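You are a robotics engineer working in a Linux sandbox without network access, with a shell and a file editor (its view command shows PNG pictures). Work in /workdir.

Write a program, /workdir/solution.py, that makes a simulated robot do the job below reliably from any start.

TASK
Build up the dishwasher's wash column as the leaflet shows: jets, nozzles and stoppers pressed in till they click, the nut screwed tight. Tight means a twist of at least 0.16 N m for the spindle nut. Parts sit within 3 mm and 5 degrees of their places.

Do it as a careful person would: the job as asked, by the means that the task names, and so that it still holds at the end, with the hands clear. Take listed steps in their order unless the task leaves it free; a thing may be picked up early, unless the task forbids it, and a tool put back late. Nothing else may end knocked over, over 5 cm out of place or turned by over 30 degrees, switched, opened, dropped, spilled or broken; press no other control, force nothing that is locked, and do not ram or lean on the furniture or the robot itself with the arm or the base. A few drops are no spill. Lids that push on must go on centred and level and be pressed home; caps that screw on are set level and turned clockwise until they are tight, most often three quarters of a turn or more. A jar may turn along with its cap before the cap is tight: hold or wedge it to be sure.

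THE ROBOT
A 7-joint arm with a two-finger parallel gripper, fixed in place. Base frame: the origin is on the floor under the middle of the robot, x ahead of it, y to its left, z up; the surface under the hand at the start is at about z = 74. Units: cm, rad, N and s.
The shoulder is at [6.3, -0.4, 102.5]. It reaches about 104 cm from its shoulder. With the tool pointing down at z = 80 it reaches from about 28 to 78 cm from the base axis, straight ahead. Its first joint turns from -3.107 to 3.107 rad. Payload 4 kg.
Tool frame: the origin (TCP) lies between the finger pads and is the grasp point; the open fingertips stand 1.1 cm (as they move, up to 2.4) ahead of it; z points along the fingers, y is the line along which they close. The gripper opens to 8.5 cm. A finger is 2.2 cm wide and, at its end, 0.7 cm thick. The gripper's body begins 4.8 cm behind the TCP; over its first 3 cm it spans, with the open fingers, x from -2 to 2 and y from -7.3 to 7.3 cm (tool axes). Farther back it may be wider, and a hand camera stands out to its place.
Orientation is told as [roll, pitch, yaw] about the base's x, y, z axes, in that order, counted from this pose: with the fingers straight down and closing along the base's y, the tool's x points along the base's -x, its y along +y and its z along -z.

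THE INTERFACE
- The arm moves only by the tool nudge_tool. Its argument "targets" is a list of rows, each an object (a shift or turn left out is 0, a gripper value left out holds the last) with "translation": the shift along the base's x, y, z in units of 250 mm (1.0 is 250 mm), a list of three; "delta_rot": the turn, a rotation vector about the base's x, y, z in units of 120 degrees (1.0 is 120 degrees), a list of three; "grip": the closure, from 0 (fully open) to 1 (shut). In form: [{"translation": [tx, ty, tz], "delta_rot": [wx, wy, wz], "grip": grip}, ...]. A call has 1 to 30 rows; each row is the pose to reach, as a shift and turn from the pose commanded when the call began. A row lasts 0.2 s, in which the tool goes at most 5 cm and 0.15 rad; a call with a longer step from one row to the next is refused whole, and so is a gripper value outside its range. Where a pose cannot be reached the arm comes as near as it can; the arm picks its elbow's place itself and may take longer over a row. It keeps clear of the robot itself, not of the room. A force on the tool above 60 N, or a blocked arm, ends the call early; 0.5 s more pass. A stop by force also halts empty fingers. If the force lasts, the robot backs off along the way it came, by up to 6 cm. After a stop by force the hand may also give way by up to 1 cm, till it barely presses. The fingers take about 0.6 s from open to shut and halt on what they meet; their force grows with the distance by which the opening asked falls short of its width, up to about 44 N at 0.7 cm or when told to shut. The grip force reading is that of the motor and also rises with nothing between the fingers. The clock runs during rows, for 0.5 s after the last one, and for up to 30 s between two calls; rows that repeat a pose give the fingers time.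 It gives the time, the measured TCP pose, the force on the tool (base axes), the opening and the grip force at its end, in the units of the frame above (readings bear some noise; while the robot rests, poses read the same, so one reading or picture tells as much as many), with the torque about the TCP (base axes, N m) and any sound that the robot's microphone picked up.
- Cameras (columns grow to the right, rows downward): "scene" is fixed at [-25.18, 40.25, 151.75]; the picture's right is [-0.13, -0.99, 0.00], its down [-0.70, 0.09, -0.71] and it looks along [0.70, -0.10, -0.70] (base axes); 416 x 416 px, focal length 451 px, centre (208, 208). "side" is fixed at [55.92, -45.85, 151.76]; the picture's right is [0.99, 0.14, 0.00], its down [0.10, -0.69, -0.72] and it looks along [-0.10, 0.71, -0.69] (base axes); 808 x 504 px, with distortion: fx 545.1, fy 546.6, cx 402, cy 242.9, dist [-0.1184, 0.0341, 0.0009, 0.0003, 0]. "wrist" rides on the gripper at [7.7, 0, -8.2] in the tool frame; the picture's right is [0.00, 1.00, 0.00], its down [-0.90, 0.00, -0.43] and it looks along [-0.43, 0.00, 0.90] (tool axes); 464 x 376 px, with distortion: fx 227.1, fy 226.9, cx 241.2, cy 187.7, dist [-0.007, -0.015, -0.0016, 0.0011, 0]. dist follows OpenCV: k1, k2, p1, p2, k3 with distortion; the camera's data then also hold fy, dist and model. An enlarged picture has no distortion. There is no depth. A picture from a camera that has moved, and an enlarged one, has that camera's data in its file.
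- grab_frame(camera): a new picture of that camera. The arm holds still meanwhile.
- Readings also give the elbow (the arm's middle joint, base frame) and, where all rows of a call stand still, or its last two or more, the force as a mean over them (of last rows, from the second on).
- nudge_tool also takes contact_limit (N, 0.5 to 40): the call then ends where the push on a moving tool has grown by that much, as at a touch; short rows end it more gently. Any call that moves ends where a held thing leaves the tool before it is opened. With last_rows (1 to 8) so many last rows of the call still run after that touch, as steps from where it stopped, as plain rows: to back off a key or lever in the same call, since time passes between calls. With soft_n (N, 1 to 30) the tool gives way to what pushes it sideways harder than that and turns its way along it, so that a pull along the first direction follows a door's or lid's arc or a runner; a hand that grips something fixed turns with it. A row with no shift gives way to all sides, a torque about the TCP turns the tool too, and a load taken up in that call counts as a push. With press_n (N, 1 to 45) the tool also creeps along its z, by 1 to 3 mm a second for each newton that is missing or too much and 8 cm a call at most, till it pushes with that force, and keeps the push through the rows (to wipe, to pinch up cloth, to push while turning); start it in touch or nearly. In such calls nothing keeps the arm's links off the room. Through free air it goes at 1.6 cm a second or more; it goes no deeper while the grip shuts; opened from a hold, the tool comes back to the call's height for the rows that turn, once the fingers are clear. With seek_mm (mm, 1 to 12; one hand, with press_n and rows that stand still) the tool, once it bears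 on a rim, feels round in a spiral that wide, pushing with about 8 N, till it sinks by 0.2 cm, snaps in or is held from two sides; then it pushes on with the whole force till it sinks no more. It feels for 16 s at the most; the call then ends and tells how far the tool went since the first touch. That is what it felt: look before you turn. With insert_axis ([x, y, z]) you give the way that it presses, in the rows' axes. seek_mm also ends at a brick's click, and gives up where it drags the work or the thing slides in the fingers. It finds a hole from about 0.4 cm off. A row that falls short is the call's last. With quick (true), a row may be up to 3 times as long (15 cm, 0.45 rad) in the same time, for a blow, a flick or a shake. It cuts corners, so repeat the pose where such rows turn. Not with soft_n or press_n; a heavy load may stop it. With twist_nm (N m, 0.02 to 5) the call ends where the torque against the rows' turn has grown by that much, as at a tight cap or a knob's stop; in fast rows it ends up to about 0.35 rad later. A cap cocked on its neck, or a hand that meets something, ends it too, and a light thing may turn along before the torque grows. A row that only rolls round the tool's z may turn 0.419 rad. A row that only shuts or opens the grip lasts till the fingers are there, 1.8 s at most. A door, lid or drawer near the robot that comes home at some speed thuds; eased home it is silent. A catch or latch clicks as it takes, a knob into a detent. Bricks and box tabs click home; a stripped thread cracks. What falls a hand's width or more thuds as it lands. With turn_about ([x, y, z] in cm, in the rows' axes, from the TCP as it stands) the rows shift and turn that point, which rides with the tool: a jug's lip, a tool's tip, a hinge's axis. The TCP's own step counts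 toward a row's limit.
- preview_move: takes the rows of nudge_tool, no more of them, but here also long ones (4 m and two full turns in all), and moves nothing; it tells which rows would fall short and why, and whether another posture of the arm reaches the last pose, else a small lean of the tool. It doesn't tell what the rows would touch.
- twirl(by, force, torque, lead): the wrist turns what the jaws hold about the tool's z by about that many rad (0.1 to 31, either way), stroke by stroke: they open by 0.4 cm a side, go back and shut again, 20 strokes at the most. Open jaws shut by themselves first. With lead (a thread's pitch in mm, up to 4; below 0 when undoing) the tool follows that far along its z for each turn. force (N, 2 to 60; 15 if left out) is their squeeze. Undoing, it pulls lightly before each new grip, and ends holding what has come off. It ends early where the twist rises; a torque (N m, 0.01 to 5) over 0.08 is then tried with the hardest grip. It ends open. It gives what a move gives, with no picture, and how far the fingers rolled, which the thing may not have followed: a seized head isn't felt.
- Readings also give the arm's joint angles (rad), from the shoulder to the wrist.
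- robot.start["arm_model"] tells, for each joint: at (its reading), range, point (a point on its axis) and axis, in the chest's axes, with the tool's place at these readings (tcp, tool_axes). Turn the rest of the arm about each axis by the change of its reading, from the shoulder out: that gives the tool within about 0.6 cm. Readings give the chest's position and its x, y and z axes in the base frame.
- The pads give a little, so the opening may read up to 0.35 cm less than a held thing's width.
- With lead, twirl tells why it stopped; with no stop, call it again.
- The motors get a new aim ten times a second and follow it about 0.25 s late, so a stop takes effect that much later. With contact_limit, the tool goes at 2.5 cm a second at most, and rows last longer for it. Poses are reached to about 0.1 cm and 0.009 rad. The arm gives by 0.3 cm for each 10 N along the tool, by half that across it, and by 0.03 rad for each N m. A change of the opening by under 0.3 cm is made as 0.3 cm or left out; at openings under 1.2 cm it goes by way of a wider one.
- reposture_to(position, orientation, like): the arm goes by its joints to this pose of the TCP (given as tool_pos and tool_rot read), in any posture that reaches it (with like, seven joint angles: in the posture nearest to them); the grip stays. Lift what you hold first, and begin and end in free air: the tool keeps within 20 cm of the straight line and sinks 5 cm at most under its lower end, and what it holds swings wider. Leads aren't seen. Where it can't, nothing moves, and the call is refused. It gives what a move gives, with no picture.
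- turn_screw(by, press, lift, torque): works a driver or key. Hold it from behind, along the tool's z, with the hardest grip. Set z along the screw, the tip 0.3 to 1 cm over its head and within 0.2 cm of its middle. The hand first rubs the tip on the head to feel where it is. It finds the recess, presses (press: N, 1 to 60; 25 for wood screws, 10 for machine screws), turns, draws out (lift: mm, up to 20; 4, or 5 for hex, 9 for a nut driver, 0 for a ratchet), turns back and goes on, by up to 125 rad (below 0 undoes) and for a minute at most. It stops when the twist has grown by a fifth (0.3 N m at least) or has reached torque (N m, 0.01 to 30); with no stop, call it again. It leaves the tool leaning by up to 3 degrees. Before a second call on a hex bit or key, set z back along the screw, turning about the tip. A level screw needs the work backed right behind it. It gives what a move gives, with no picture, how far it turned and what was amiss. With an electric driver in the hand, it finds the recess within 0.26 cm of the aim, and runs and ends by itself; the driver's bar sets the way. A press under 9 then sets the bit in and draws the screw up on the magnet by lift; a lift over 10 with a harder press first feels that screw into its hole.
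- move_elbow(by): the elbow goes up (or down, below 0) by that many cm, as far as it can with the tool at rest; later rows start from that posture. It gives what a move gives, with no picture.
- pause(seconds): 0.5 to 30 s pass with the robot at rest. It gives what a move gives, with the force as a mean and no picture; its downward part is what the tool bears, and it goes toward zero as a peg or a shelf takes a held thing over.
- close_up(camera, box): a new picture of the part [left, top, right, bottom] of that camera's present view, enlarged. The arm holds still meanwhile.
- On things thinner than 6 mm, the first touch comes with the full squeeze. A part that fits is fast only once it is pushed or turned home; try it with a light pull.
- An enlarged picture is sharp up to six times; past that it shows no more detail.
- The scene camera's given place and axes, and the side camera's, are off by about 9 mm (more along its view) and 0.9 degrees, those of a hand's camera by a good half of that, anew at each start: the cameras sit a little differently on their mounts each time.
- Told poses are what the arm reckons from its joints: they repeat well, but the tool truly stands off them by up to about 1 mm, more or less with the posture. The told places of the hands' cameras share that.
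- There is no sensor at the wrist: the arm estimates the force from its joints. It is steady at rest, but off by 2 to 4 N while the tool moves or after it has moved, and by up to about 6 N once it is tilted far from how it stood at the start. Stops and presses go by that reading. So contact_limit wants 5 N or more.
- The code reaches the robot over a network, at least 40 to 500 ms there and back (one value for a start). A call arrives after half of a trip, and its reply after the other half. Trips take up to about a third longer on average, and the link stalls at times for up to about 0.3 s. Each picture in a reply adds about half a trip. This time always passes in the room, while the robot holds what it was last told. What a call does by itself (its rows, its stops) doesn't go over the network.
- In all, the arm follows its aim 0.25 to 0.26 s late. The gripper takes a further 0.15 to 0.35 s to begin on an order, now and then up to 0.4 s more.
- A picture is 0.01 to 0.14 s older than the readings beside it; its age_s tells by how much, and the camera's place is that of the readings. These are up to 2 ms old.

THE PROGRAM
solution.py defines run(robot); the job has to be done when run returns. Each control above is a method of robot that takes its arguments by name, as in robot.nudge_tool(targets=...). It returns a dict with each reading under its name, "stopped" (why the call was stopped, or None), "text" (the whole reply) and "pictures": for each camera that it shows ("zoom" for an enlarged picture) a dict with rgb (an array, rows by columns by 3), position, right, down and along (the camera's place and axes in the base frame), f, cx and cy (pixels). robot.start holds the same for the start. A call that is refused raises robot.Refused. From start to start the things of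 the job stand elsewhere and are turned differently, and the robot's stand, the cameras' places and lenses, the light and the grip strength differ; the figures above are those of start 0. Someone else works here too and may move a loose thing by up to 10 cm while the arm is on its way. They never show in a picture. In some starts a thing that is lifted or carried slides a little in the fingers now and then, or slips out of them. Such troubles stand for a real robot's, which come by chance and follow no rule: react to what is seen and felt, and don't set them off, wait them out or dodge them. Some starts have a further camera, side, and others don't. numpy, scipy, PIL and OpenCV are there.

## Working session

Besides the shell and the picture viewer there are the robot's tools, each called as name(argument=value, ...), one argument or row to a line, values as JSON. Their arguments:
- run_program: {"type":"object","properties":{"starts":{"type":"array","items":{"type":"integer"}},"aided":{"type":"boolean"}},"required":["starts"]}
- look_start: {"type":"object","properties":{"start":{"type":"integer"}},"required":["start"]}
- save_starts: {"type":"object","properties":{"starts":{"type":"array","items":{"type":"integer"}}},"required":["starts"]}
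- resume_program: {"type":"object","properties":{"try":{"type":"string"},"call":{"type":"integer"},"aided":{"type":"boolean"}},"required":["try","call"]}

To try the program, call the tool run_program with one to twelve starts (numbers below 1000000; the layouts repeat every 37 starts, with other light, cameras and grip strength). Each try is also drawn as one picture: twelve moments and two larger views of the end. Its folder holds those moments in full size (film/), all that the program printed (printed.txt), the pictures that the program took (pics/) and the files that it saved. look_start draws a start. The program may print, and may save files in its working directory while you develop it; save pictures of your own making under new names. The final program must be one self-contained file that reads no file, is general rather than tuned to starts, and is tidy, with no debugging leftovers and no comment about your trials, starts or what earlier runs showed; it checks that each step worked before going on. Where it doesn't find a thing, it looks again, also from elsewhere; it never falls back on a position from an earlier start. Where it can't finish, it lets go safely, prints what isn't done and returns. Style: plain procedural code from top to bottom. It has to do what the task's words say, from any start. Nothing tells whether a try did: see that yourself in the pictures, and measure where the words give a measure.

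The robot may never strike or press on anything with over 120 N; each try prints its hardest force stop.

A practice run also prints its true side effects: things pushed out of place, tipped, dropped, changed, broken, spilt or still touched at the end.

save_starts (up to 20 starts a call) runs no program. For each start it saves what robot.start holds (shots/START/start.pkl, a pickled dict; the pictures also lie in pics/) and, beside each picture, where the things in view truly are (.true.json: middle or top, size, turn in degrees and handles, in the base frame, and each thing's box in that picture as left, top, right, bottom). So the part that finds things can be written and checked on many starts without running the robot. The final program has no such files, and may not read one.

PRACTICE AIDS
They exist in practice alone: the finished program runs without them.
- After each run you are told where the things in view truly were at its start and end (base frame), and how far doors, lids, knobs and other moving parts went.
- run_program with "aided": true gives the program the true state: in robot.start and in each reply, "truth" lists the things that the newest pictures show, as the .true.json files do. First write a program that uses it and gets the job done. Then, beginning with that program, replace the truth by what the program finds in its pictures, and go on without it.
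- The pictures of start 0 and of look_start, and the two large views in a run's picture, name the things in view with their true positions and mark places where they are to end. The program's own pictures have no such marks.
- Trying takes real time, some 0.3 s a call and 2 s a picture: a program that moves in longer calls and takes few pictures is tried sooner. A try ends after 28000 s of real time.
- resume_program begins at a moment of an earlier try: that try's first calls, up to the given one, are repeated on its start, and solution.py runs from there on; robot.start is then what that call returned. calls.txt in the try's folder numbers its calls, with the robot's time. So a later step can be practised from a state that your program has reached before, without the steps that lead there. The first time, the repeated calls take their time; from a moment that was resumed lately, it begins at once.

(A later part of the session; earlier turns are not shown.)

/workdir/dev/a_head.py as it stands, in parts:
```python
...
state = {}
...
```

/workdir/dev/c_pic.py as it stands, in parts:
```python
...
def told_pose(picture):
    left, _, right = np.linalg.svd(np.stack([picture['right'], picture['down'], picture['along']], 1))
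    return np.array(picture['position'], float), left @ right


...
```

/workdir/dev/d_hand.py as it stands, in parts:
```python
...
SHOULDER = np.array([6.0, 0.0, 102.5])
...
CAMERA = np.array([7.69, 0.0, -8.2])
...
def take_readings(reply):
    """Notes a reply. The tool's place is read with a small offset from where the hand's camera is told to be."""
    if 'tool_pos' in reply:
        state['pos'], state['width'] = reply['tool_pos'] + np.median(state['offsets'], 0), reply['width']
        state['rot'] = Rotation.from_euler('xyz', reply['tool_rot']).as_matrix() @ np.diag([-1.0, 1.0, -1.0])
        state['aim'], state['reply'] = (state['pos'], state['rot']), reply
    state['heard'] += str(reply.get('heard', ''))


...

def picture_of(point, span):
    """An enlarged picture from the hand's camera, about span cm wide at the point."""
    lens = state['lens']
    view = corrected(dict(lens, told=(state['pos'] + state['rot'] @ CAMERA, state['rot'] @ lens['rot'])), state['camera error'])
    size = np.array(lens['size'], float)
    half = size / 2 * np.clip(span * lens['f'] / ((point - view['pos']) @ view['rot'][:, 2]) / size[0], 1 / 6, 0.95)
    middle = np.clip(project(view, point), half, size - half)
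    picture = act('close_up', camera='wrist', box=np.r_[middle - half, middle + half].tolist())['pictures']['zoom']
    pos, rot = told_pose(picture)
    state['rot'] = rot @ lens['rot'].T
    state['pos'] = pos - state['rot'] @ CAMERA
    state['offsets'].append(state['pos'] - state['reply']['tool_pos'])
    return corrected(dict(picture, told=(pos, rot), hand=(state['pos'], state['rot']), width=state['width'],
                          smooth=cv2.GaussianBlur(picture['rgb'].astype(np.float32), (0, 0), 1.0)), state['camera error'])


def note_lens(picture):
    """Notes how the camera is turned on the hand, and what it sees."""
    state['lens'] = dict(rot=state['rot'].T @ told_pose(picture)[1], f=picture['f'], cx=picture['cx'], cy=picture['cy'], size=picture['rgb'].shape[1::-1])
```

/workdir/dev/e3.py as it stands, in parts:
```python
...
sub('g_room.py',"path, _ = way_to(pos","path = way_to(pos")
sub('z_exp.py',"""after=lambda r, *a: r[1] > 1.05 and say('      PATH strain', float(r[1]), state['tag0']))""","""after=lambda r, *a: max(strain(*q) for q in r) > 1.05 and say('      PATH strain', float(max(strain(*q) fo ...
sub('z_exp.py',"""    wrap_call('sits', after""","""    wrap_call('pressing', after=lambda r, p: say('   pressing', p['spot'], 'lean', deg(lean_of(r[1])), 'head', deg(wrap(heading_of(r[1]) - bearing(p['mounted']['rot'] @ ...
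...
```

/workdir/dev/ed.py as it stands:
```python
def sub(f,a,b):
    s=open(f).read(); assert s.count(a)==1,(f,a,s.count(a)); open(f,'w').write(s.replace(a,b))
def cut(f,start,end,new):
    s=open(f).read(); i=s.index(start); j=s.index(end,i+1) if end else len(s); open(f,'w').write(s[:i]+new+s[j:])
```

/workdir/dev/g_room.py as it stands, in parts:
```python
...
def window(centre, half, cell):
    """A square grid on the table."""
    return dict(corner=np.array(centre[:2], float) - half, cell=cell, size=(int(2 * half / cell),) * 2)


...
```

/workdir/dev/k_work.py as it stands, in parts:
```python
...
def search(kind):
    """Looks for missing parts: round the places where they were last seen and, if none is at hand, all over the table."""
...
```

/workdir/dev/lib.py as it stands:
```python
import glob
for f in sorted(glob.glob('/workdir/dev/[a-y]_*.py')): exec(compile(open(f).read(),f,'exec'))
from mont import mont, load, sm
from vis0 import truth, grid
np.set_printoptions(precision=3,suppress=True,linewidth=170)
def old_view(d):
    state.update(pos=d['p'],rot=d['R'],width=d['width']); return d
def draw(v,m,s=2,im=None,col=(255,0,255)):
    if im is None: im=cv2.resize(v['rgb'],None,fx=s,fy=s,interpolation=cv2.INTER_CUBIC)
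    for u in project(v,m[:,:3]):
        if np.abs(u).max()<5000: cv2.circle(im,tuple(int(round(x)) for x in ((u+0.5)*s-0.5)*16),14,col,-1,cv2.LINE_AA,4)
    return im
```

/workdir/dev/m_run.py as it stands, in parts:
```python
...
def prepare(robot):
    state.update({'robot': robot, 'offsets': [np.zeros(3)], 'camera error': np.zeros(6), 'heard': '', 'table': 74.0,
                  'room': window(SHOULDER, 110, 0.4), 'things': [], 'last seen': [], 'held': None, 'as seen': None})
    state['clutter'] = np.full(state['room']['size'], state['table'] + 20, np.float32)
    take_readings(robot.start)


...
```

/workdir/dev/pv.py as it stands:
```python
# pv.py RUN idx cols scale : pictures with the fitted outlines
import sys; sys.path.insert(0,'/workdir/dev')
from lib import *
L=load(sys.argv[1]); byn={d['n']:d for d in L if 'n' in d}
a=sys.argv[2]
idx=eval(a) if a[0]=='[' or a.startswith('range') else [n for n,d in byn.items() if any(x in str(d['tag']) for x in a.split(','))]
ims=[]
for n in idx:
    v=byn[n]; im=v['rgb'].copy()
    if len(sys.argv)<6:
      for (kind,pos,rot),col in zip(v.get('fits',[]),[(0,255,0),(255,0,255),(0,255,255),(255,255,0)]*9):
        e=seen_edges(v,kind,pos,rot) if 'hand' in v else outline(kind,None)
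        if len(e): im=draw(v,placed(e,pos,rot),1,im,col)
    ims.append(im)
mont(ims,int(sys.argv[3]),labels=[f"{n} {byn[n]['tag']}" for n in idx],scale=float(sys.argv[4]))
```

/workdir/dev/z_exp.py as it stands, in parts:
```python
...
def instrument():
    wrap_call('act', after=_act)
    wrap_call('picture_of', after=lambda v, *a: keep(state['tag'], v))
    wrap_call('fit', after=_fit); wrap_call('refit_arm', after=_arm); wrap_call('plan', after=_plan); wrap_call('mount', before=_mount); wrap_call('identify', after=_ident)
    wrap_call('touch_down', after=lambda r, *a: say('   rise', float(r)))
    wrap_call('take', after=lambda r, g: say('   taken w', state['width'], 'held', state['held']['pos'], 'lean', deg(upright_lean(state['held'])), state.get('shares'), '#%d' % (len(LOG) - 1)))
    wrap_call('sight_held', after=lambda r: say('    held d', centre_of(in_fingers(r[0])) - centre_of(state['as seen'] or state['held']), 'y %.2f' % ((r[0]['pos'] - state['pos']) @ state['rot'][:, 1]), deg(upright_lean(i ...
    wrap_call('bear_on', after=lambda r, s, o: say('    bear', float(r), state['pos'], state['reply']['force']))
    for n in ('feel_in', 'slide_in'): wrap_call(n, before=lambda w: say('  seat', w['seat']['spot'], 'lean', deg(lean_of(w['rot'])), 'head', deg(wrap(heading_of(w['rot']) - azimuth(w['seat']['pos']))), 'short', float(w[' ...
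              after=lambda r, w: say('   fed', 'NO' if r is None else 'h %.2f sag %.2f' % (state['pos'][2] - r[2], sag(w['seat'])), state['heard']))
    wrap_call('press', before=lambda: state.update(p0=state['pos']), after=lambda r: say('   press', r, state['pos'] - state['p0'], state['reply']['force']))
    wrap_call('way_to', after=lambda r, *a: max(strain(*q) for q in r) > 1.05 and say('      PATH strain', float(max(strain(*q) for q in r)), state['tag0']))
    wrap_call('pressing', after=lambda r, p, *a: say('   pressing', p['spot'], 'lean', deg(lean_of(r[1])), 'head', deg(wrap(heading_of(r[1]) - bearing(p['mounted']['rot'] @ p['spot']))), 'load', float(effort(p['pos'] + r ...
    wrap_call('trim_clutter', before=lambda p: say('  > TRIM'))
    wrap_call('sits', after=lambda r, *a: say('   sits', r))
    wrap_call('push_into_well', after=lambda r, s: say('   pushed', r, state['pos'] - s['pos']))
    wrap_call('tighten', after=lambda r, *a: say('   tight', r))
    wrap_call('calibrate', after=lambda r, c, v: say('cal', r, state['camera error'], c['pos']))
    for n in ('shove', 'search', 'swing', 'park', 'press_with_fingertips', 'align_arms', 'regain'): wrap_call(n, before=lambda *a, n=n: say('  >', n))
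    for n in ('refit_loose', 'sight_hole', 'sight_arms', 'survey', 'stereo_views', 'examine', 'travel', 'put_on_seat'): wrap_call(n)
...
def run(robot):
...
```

```bash
cd /workdir/dev; python3 - <<'E'
from ed import *
f='d_hand.py'
sub(f,"""    \"\"\"Notes a reply. The tool's place is read with a small offset from where the hand's camera is told to be.\"\"\"
""","")
sub(f,"reply['tool_pos'] + np.median(state['offsets'], 0), reply['width']","reply['tool_pos'] + state['offset'], reply['width']")
sub(f,"told=(state['pos'] + state['rot'] @ CAMERA, state","told=(state['pos'] + state['rot'] @ lens['pos'], state")
sub(f,"""    state['pos'] = pos - state['rot'] @ CAMERA
    state['offsets'].append(state['pos'] - state['reply']['tool_pos'])
""","""    note_offsets(pos)
    state['pos'] = pos - state['rot'] @ lens['pos']
""")
sub(f,"def picture_of(point, span):",'''def note_offsets(eye):
    """Works out, from all the places at which the hand's camera was told to be, its place on the hand and the offset of the tool's readings."""
    gap = eye - state['reply']['tool_pos'] - state['rot'] @ CAMERA
    rows = state['equations'] = np.vstack([state['equations'], np.c_[np.eye(3, 2), state['rot'], gap]])
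    found = np.linalg.lstsq(rows[:, :5], rows[:, 5], rcond=None)[0]
    state['offset'], state['lens']['pos'] = np.r_[found[:2], 0], CAMERA + found[2:]


def picture_of(point, span):''')
sub(f,"""    state['lens'] = dict(rot=state['rot'].T @ told_pose(picture)[1], f=picture['f'], cx=picture['cx'], cy=picture['cy'], size=picture['rgb'].shape[1::-1])""",
"""    state['lens'] = dict(pos=CAMERA, rot=state['rot'].T @ told_pose(picture)[1], f=picture['f'], cx=picture['cx'], cy=picture['cy'],
                         size=picture['rgb'].shape[1::-1])""")
f='m_run.py'
cut(f,"    state.update({'robot': robot,","    state['clutter'] = np.full","""    state.update({'robot': robot, 'offset': np.zeros(3), 'equations': np.diag([1, 1, 0.3, 0.3, 0.3, 0]), 'camera error': np.zeros(6),
                  'heard': '', 'table': 74.0, 'room': window(SHOULDER, 110, 0.4), 'things': [], 'last seen': [], 'held': None, 'as seen': None})
""")
sub('z_exp.py',"state['camera error'], c['pos'])","state['camera error'], c['pos'], state['lens']['pos'] - CAMERA, state['offset'])")
E
tail -22 m_run.py | head -10; for d in ../runs/038*; do echo == $d; grep "SETBACK\|> park\|PARK\|> shove\|TRIM\|NO \|sits False\|PATH" $d/out.txt | sed 's/ \[.*//' | cut -c11-80 | sort | uniq -c | sort -rn | tr '\n' ';' | tr -s ' '; echo; done
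```

```text
        except Unfinished:
            shift(-30 * UP, step=0.4, contact_limit=7)
            let_go()
    move(np.r_[state['pos'][:2], max(state['pos'][2], state['table'] + 25)], contact_limit=15)


def prepare(robot):
    state.update({'robot': robot, 'offset': np.zeros(3), 'equations': np.diag([1, 1, 0.3, 0.3, 0.3, 0]), 'camera error': np.zeros(6),
                  'heard': '', 'table': 74.0, 'room': window(SHOULDER, 110, 0.4), 'things': [], 'last seen': [], 'held': None, 'as seen': None})
    state['clutter'] = np.full(state['room']['size'], state['table'] + 20, np.float32)
== ../runs/038_start123
 4 plan nozzle PARK; 4 > park; 2 !! SETBACK in take the nozzle has moved; 2 plan jet PARK; 1 !! SETBACK in take the jet has moved;
== ../runs/038_start124
 4 > park; 3 plan nozzle PARK; 3 plan jet PARK; 2 !! SETBACK in take the nozzle has moved; 1 !! SETBACK in take the jet has moved; 1 !! SETBACK in take the cup is not where it was;
== ../runs/038_start126
 11 > park; 10 plan nozzle PARK; 7 !! SETBACK in touch_down a finger met something; 4 plan jet PARK; 3 !! SETBACK in sight_hole the wash arm has turned; 1 !! SETBACK in take the nozzle has moved; 1 > TRIM; 1 PATH strain 1.52 take; 1 PATH strain 1.51 slide_in;
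== ../runs/038_start127
 12 !! SETBACK in sight_hole the wash arm has turned; 4 > park; 1 !! SETBACK in take the cup is not where it was;
== ../runs/038_start128
 6 > park; 4 plan jet PARK; 2 plan nozzle PARK;
== ../runs/038_start129
 3 plan nozzle PARK; 3 > park; 2 !! SETBACK in take the nozzle has moved; 1 !! SETBACK in sight_hole the wash arm has turned; 1 plan jet PARK;
== ../runs/038_start130
 6 > park; 4 plan nozzle PARK; 3 plan jet PARK; 2 !! SETBACK in take the jet has moved; 1 !! SETBACK in take the nozzle has moved; 1 !! SETBACK in take the bung is not where it was; 1 !! SETBACK in sight_hole the rinse arm has turned; 1 plan bung PARK; 1 plan nozzle PARK; 1 > park; 1 > TRIM;
== ../runs/038_start148
 6 > park; 3 plan nozzle PARK; 3 plan jet PARK; 1 !! SETBACK in slide_in the jet has slid in the fingers; 1 !! SETBACK in feel_in the bung has slid in the fingers;
== ../runs/038_start149
 11 > park; 4 plan jet PARK; 2 plan nozzle PARK; 1 !! SETBACK in travel stopped in row 6: the held thing left the tool; t; 1 !! SETBACK in travel stopped in row 4: the held thing left the tool; t; 1 !! SETBACK in take the nozzle is not where it was; 1 !! SETBACK in take the nozzle has moved; 1 !! SETBACK in feel_in the bung has slid in the fingers; 1 plan stopper PARK; 1 PATH strain 1.55 slide_in; 1 PATH strain 1.51 take;
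== ../runs/038_start151
 6 > park; 3 plan jet PARK; 2 !! SETBACK in take the jet has moved; 2 !! SETBACK in slide_in the jet has slid in the fingers; 1 !! SETBACK in slide_in the nozzle has slid in the fingers; 1 !! SETBACK in feel_in the wash arm has slid in the fingers; 1 !! SETBACK in feel_in the nut has slid in the fingers; 1 plan stopper PARK; 1 plan nozzle PARK;
== ../runs/038_start153
 8 > park; 6 plan nozzle PARK; 5 plan jet PARK; 2 !! SETBACK in take the jet has moved; 1 !! SETBACK in travel stopped in row 3: the held thing left the tool; t; 1 !! SETBACK in take the nozzle has moved; 1 !! SETBACK in take the jet is not where it was;
== ../runs/038_start162
 8 > park; 7 !! SETBACK in sight_hole the rinse arm has turned; 4 plan nozzle PARK; 3 !! SETBACK in take the nozzle has moved; 3 plan jet PARK; 1 !! SETBACK in take the jet has moved;
```

```bash
cd /workdir/dev; grep -n -B2 -A1 "finger met\|TRIM" ../runs/038_start126/out.txt | cut -c1-190 | head -50; echo; grep -n -B4 "has turned" ../runs/038_start162/out.txt | grep "arm \|seat \[" | cut -c1-170 | head -40
```

```text
361- 1264 793   plan nozzle PARK [52.37  0.27 75.07] tilt 98 lean 0 -10 head 130 w 2.22 2.66 cost 0.81 0.46 short  
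362- 1271 796     fit refit_loose nozzle share 0.93 d [-0.03  0.17  0.12] turn [-0.  0.  0.] #193
363: 1276 799 !! SETBACK in touch_down a finger met something [52.38  0.45 77.18] w 2.64 [0.23, 0.749, 0.346, 1.801, -0.393, 0.66, 2.63] #194
364- 1276 799   > regain
--
366- 1277 800   plan nozzle PARK [52.38  0.39 75.07] tilt 98 lean 0 0 head -50 w 2.22 2.66 cost 0.81 0.37 short  
367- 1290 806     fit refit_loose nozzle share 0.91 d [-0.04  0.02  0.09] turn [-0.  0. -0.] #194
368: 1295 809 !! SETBACK in touch_down a finger met something [52.27  0.58 77.19] w 2.64 [0.195, 0.74, 0.279, 1.805, -0.307, 0.639, -0.593] #195
369- 1295 809   > regain
--
371- 1296 810   plan nozzle PARK [52.31  0.45 75.07] tilt 98 lean 20 0 head 123 w 2.27 2.71 cost 1.28 0.09 short  
372- 1308 816     fit refit_loose nozzle share 0.90 d [0.03 0.01 0.12] turn [ 0. -0.  0.] #195
373: 1317 822 !! SETBACK in touch_down a finger met something [52.56  0.24 77.27] w 2.64 [-0.23, 0.874, -0.113, 1.534, -0.201, 0.986, 2.436] #196
374- 1317 822   > regain
--
376- 1319 823   plan nozzle PARK [52.36  0.43 75.07] tilt 98 lean 0 -10 head 131 w 2.21 2.65 cost 1.61 0.33 short  
377- 1324 827     fit refit_loose nozzle share 0.91 d [-0.02  0.01  0.12] turn [ 0. -0. -0.] #196
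378: 1329 830 !! SETBACK in touch_down a finger met something [52.4   0.47 77.2 ] w 2.64 [-0.014, 0.735, -0.024, 1.789, 0.023, 0.62, 2.265] #197
379- 1329 830   > regain
--
381- 1330 831   plan nozzle PARK [52.4   0.38 75.07] tilt 98 lean 0 0 head -57 w 2.27 2.71 cost 1.57 0.37 short  
382- 1342 837     fit refit_loose nozzle share 0.96 d [-0.05 -0.01  0.1 ] turn [-0.  0. -0.] #197
383: 1348 840 !! SETBACK in touch_down a finger met something [52.23  0.51 77.14] w 2.64 [0.225, 0.745, 0.335, 1.81, -0.382, 0.648, -0.656] #198
384- 1348 840   > regain
--
386- 1349 841   plan nozzle PARK [52.31  0.43 75.07] tilt 98 lean -15 -26 head 115 w 2.29 2.73 cost 1.33 0.38 short  
387- 1359 846     fit refit_loose nozzle share 0.86 d [ 0.04 -0.02  0.13] turn [ 0. -0.  0.] #198
388: 1364 849 !! SETBACK in touch_down a finger met something [52.46  0.29 77.25] w 2.64 [0.051, 0.723, -0.166, 1.897, 0.712, 0.562, 1.244] #199
389- 1364 849   > regain
--
391- 1365 850   plan nozzle PARK [52.4   0.3  75.07] tilt 98 lean 20 30 head -64 w 2.29 2.73 cost 1.44 0.46 short  
392- 1378 856     fit refit_loose nozzle share 0.93 d [-0.03  0.08  0.11] turn [ 0. -0. -0.] #199
393: 1382 859 !! SETBACK in touch_down a finger met something [52.33  0.63 77.3 ] w 2.64 [0.485, 0.745, 0.367, 1.93, 0.23, 0.428, -1.548] #200
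394- 1382 859   > regain
--
441- 1542 976 MOUNT nozzle
442- 1542 976   > search
443: 1542 976   > TRIM
444- 1542 976   plan nozzle PARK [77.26  6.53 74.58] tilt 90 lean 20 0 head -54 w 2.20 2.64 cost 1.75 0.22 short  

312-  965 702     arm rinse arm share 0.52 d [ 0.04 -0.02  0.01] dyaw -0.77 off -31.28 #176
313-  968 704     arm rinse arm share 0.82 d [ 0.11  0.01 -0.  ] dyaw 0.03 off -30.48 #177
314-  968 704     arm wash arm share 0.92 d [ 0. -0. -0.] dyaw 0.04 off 3.84 #177
315:  968 704 !! SETBACK in sight_hole the rinse arm has turned [ 37.36  33.48 110.98] w 1.37 [1.004, 0.316, -0.024, 1.318, 0.314, 1.494, -1.525] #178
319-  974 708     arm rinse arm share 0.42 d [ 0.03 -0.01  0.01] dyaw -0.86 off -31.34 #179
320-  977 710     arm rinse arm share 0.82 d [0.11 0.02 0.  ] dyaw -0.01 off -30.49 #180
321-  977 710     arm wash arm share 0.92 d [-0.01  0.01 -0.  ] dyaw -0.01 off 3.83 #180
322:  977 710 !! SETBACK in sight_hole the rinse arm has turned [ 37.42  33.55 111.04] w 1.37 [0.983, 0.316, -0.049, 1.316, 0.318, 1.494, -1.531] #181
326-  982 714     arm rinse arm share 0.48 d [ 0.01 -0.02  0.  ] dyaw -0.85 off -31.34 #182
327-  985 716     arm rinse arm share 0.82 d [0.13 0.01 0.  ] dyaw -0.04 off -30.53 #183
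328-  985 716     arm wash arm share 0.92 d [ 0. -0. -0.] dyaw -0.04 off 3.79 #183
329:  985 716 !! SETBACK in sight_hole the rinse arm has turned [ 37.33  33.5  110.99] w 1.37 [0.967, 0.318, -0.075, 1.314, 0.323, 1.501, -1.536] #184
341- 1022 743     arm rinse arm share 0.50 d [ 0.04 -0.    0.01] dyaw -0.74 off -31.27 #189
342- 1026 745     arm rinse arm share 0.82 d [ 0.12  0.02 -0.  ] dyaw 0.06 off -30.46 #190
343- 1026 745     arm wash arm share 0.94 d [ 0. -0. -0.] dyaw 0.06 off 3.86 #190
344: 1026 745 !! SETBACK in sight_hole the rinse arm has turned [ 37.4   33.52 111.04] w 1.37 [0.906, 0.318, -0.157, 1.318, 0.346, 1.496, -1.557] #191
348- 1031 749     arm rinse arm share 0.40 d [ 0.01 -0.02  0.  ] dyaw -0.89 off -31.35 #192
349- 1035 751     arm rinse arm share 0.83 d [0.09 0.02 0.  ] dyaw -0.01 off -30.47 #193
350- 1035 751     arm wash arm share 0.92 d [-0.02  0.02 -0.  ] dyaw -0.01 off 3.85 #193
351: 1035 751 !! SETBACK in sight_hole the rinse arm has turned [ 37.37  33.56 110.93] w 1.37 [0.902, 0.325, -0.171, 1.312, 0.356, 1.506, -1.567] #194
355- 1041 755     arm rinse arm share 0.45 d [ 0.04 -0.04  0.01] dyaw -0.82 off -31.29 #195
356- 1044 757     arm rinse arm share 0.83 d [0.12 0.03 0.  ] dyaw -0.01 off -30.48 #196
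357- 1044 757     arm wash arm share 0.93 d [-0.01  0.01 -0.  ] dyaw -0.01 off 3.84 #196
358: 1044 757 !! SETBACK in sight_hole the rinse arm has turned [ 37.43  33.57 111.07] w 1.37 [0.892, 0.323, -0.187, 1.312, 0.363, 1.506, -1.573] #197
375- 1090 792     arm rinse arm share 0.60 d [ 0.05 -0.06  0.02] dyaw 0.24 off -30.74 #204
376- 1094 794     arm rinse arm share 0.83 d [ 0.07 -0.03 -0.  ] dyaw 0.69 off -30.29 #205
377- 1094 794     arm wash arm share 0.94 d [ 0.01 -0.01 -0.  ] dyaw 0.31 off 4.14 #205
378: 1094 794 !! SETBACK in sight_hole the rinse arm has turned [ 37.35  33.51 110.84] w 1.37 [0.855, 0.33, -0.234, 1.311, 0.368, 1.513, -1.58] #206
```

```bash
cd /workdir/dev; python3 - <<'E'
import subprocess,cv2,numpy as np
subprocess.run('python3 pv.py 038_start126 "[193,195,199]" 3 1',shell=True); a=cv2.imread('/workdir/m.png')
subprocess.run('python3 pv.py 038_start162 "[176,179,204]" 3 1',shell=True); b=cv2.imread('/workdir/m.png')
cv2.imwrite('/workdir/m.png',np.vstack([a,b]))
E
sed -n 395,408p ../runs/038_start126/out.txt | cut -c1-170; grep -B3 -A3 "PATH" ../runs/038_start126/out.txt | cut -c1-170; sed -n 76,161p g_room.py
```

```text
 1384 860   > search
 1384 860   plan nozzle PARK [52.35  0.42 75.07] tilt 98 lean -15 15 head -71 w 2.28 2.72 cost 1.86 0.27 short  
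 1389 864     fit refit_loose nozzle share 0.91 d [-0.02 -0.04  0.12] turn [-0.  0.  0.] #200
 1398 870    rise 0.10
 1402 873    taken w 2.23 held [-0.74  0.27  2.12] lean 121 [0.8, 0.8, 0.8] #200
 1402 873   > park
 1416 884   identify nozzle [52.03  6.84 75.16] share 0.94 [51.85  6.88 75.1 ] [ 0.98  0.2  -0.  ] #202
 1416 884   > search
 1416 884   plan nozzle seat [51.85  6.88 74.97] tilt 90 lean -5 85 head 3 w 1.40 2.80 cost 0.89 0.89 short 0 
 1421 887     fit refit_loose nozzle share 0.97 d [-0.05  0.04  0.05] turn [-0.  0.  0.] #203
 1428 891    rise 0.14
 1430 894     held d [0.09 0.   0.01] y -0.00 0 [0.8, 0.8] #204
 1432 895    taken w 1.37 held [-1.04  0.    1.9 ] lean 86 [0.8, 0.8, 0.8] #204
 1432 895   > park
  614 392     held d [0.1  0.   0.02] y -0.00 0 [0.87, 0.87] #119
  616 393    taken w 1.56 held [-1.08  0.    1.82] lean 86 [0.67, 0.87, 0.87] #119
  616 393   seat [10.  0.  0.] lean 86 head 48 short 0.06
  616 393       PATH strain 1.51 slide_in
  626 398     held d [-0.01  0.    0.02] y -0.00 -0 [0.95, 0.95] #120
  626 399     arm wash arm share 0.79 d [-0.04  0.   -0.  ] dyaw -1.14 off 58.33 #121
  632 402    .slide_in 6 p [32.41, 22.05, 83.05] F [1.2, 1.0, 5.4] w 1.56 37.60 stop stopped in row 7: the force on the tool changed by 
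--
  671 430 MOUNT jet
  671 430   > search
  671 430   plan jet PARK [32.42 44.67 75.08] tilt 90 lean 0 0 head -120 w 2.16 3.56 cost 0.32 0.29 short  
  671 430       PATH strain 1.52 take
  684 435     fit refit_loose jet share 0.93 d [-0.05 -0.    0.1 ] turn [ 0.  0. -0.] #127
  690 438    rise 0.15
  694 441    taken w 2.11 held [ 0.11 -0.28  1.63] lean -90 [0.94, 0.94, 0.95] #127


def headroom(grid, heights, points):
    """How far a set of points may sink before it touches the height map."""
    return (points[..., 2] - value_at(grid, heights, points)).min(-1)


def underside(width, lean):
    """Points on the faces of the hand that look down at this lean: those of the fingers, and those of the rest."""
    key = ('underside', round(width, 1), lean > 0)
    if key not in state:
        faces = []
        for index, box in enumerate(hand_boxes(key[1])):
            x, y, z = (np.linspace(low, high, int((high - low) / (0.25 if index < 4 else 1.0)) + 2) for low, high in box.T)
            faces.append(np.vstack([lattice(x, y, z[-1]), lattice(x[0 if lean > 0 else -1], y, z)]))
        state[key] = np.vstack(faces[:4]), np.vstack(faces[4:])
    return state[key]


def swings(start, end):
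    """Ways round the robot's base from one pose to another, with the hand leaning early, evenly, late or not in between."""
    first, last = (np.array([apart(pos, SHOULDER), azimuth(pos), pos[2], wrap(heading_of(rot) - azimuth(pos)), lean_of(rot)])
                   for pos, rot in (start, end))
    roll = state['reply']['joint angles'][6]
    first[3] = roll + wrap(first[3] - roll)
    turned_first, turned_last = np.r_[first[:4], last[4]], np.r_[last[:4], first[4]]
    upright = [np.r_[min(key[0], 62), key[1:4], 0] for key in (first, last)]
    for keys in ([first, last], [first, turned_last, last], [first, turned_first, last], [first, *upright, last]):
        path = [start]
        for a, b in zip(keys, keys[1:]):
            run = b - a
            count = int(max(np.linalg.norm(run[:3] * [1, max(a[0], b[0]), 1]) / 3, np.hypot(run[1] + run[3], run[4]) / 0.13)) + 1
            for key in a + np.outer(np.arange(1, count + 1) / count, run):
                path.append((polar(*key[:3]), attitude(key[1] + key[3], key[4])))
        yield path


def arched(path, heights, width):
    """The path, raised so that the hand and what it holds pass over the height map."""
    load = np.vstack(solids_of(state['held'])) if state['held'] else np.zeros((0, 3))
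    z = np.array([pos[2] + max(0, 1.5 - headroom(state['room'], heights, np.vstack([*underside(width, lean_of(rot)), load]) @ rot.T + pos))
                  for pos, rot in path])
    for _ in range(len(z) ** 2):
        z[1:-1] = np.maximum(z[1:-1], (z[:-2] + z[2:]) / 2)
    return [(np.r_[pos[:2], height], rot) for (pos, rot), height in zip(path, z)]


def way_to(pos, rot, width):
    """The easiest path to a pose over all that stands in the way. It passes things closely only where the arm's reach demands it."""
    least, best = np.inf, None
    for margin in (2.0, 0.8):
        heights = np.maximum(room_map(state['things'], margin), state['table'] + 4)
        for path in swings(state['aim'], (pos, rot)):
            path = arched(path, heights, width)
            worst = max(strain(*pose) for pose in path)
            if worst < max(0.8, strain(pos, rot), strain(*state['aim'])) + 0.1:
                return path
            if worst < least:
                least, best = worst, path
        if least < 2:
            break
    return best


def expect(reply):
    if reply['stopped']:
        raise Setback(reply['stopped'])


def travel(pos, rot, width=None):
    """Goes to a pose: straight up as far as is needed, over all that stands in the way, and straight down."""
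    path = way_to(pos, rot, max(state['width'], width or 0))
    if path[0][0][2] > state['aim'][0][2] + 0.3:
        expect(move(path[0][0]))
    steps = []
    for (a, _), (b, to_rot) in zip(path, path[1:]):
        count = int(np.linalg.norm(b - a) / 4.5) + 1
        steps += [(a + (b - a) * (index + 1) / count, to_rot) for index in range(count)]
    expect(follow(steps, width))
    if np.linalg.norm(path[-1][0] - state['pos']) > 1.0 or np.linalg.norm(turn_between(rot, state['rot'])) > 0.1:
        state['fell short'] = True
        raise Setback('the arm fell short')
    if abs(state['reply']['joint angles'][2]) > 0.45:
        act('move_elbow', by=10)
    if np.linalg.norm(pos - state['pos']) > 0.2:
        expect(move(pos, rot, step=2, contact_limit=12))
```

View /workdir/m.png

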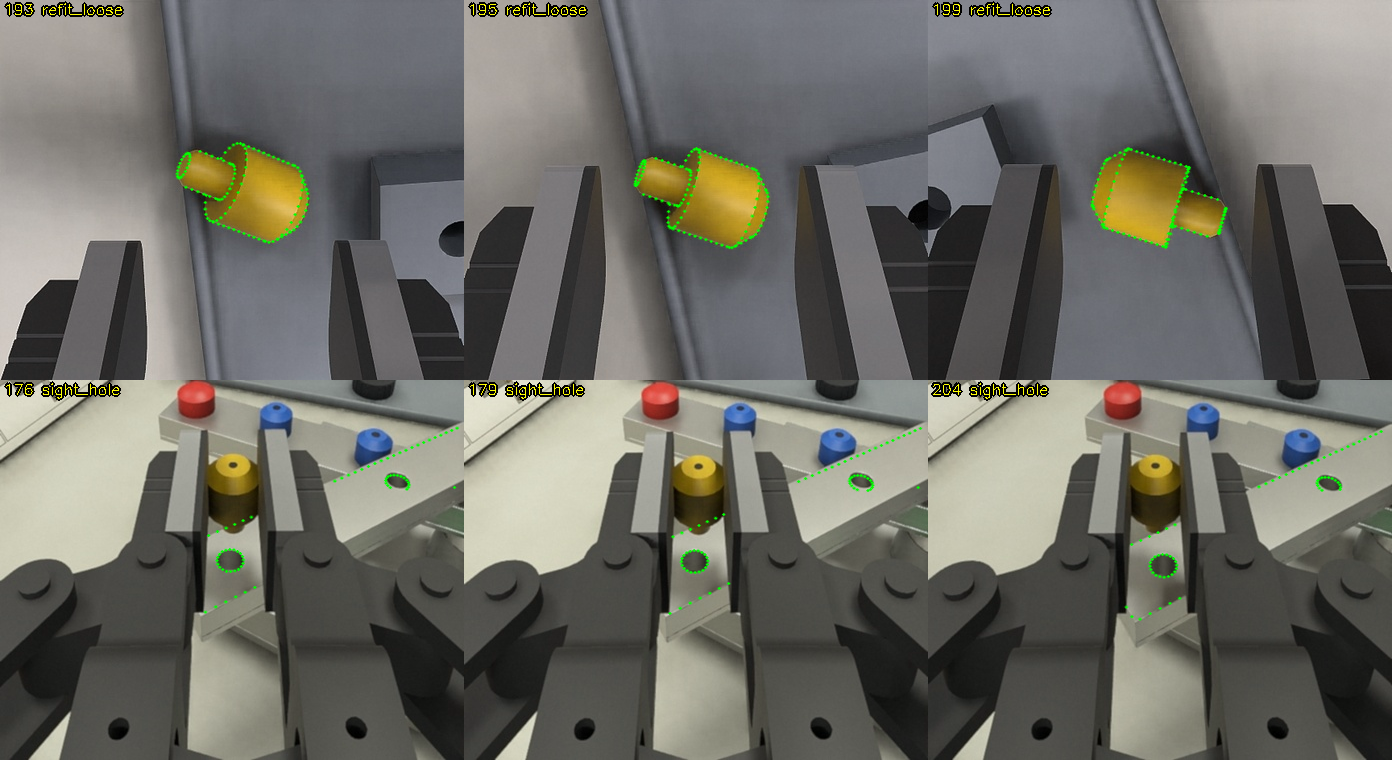

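```bash
cd /workdir/dev; cat > t68.py <<'E'
import glob,re
R=[]
for f in sorted(glob.glob('/workdir/runs/03[3-8]_*/out.txt')):
    if '127' in f: continue
    L=open(f).read().split('\n')
    for i,l in enumerate(L):
        if 'SETBACK in sight_hole' in l and 'has turned' in l:
            j=i-1; A=[]
            while ' arm ' in L[j] and 'share' in L[j] and 'fit' not in L[j]: A.insert(0,L[j]); j-=1
            m=[re.search(r'arm (\w+) arm share (\S+) .* dyaw (\S+) off (\S+)',a).groups() for a in A]
            h=m[0]; top=[x for x in m[1:] if x[0]==h[0]]
            if top: R.append((float(h[1]),float(h[2]),round(float(top[0][3])-float(h[3]),1),h[0],f.split('/')[-2]))
for r in sorted(R): print(*r)
E
python3 t68.py
```

```text
0.1 -4.31 19.5 rinse 038_start130
0.4 -0.89 0.9 rinse 038_start162
0.42 -0.86 0.9 rinse 038_start162
0.45 -0.82 0.8 rinse 038_start162
0.48 -0.85 0.8 rinse 038_start162
0.5 -0.74 0.8 rinse 038_start162
0.52 -0.77 0.8 rinse 038_start162
0.52 2.66 177.3 wash 038_start126
0.55 -0.64 0.7 wash 038_start129
0.58 2.9 177.1 wash 038_start126
0.59 3.04 177.0 wash 038_start126
0.6 0.24 0.4 rinse 038_start162
```

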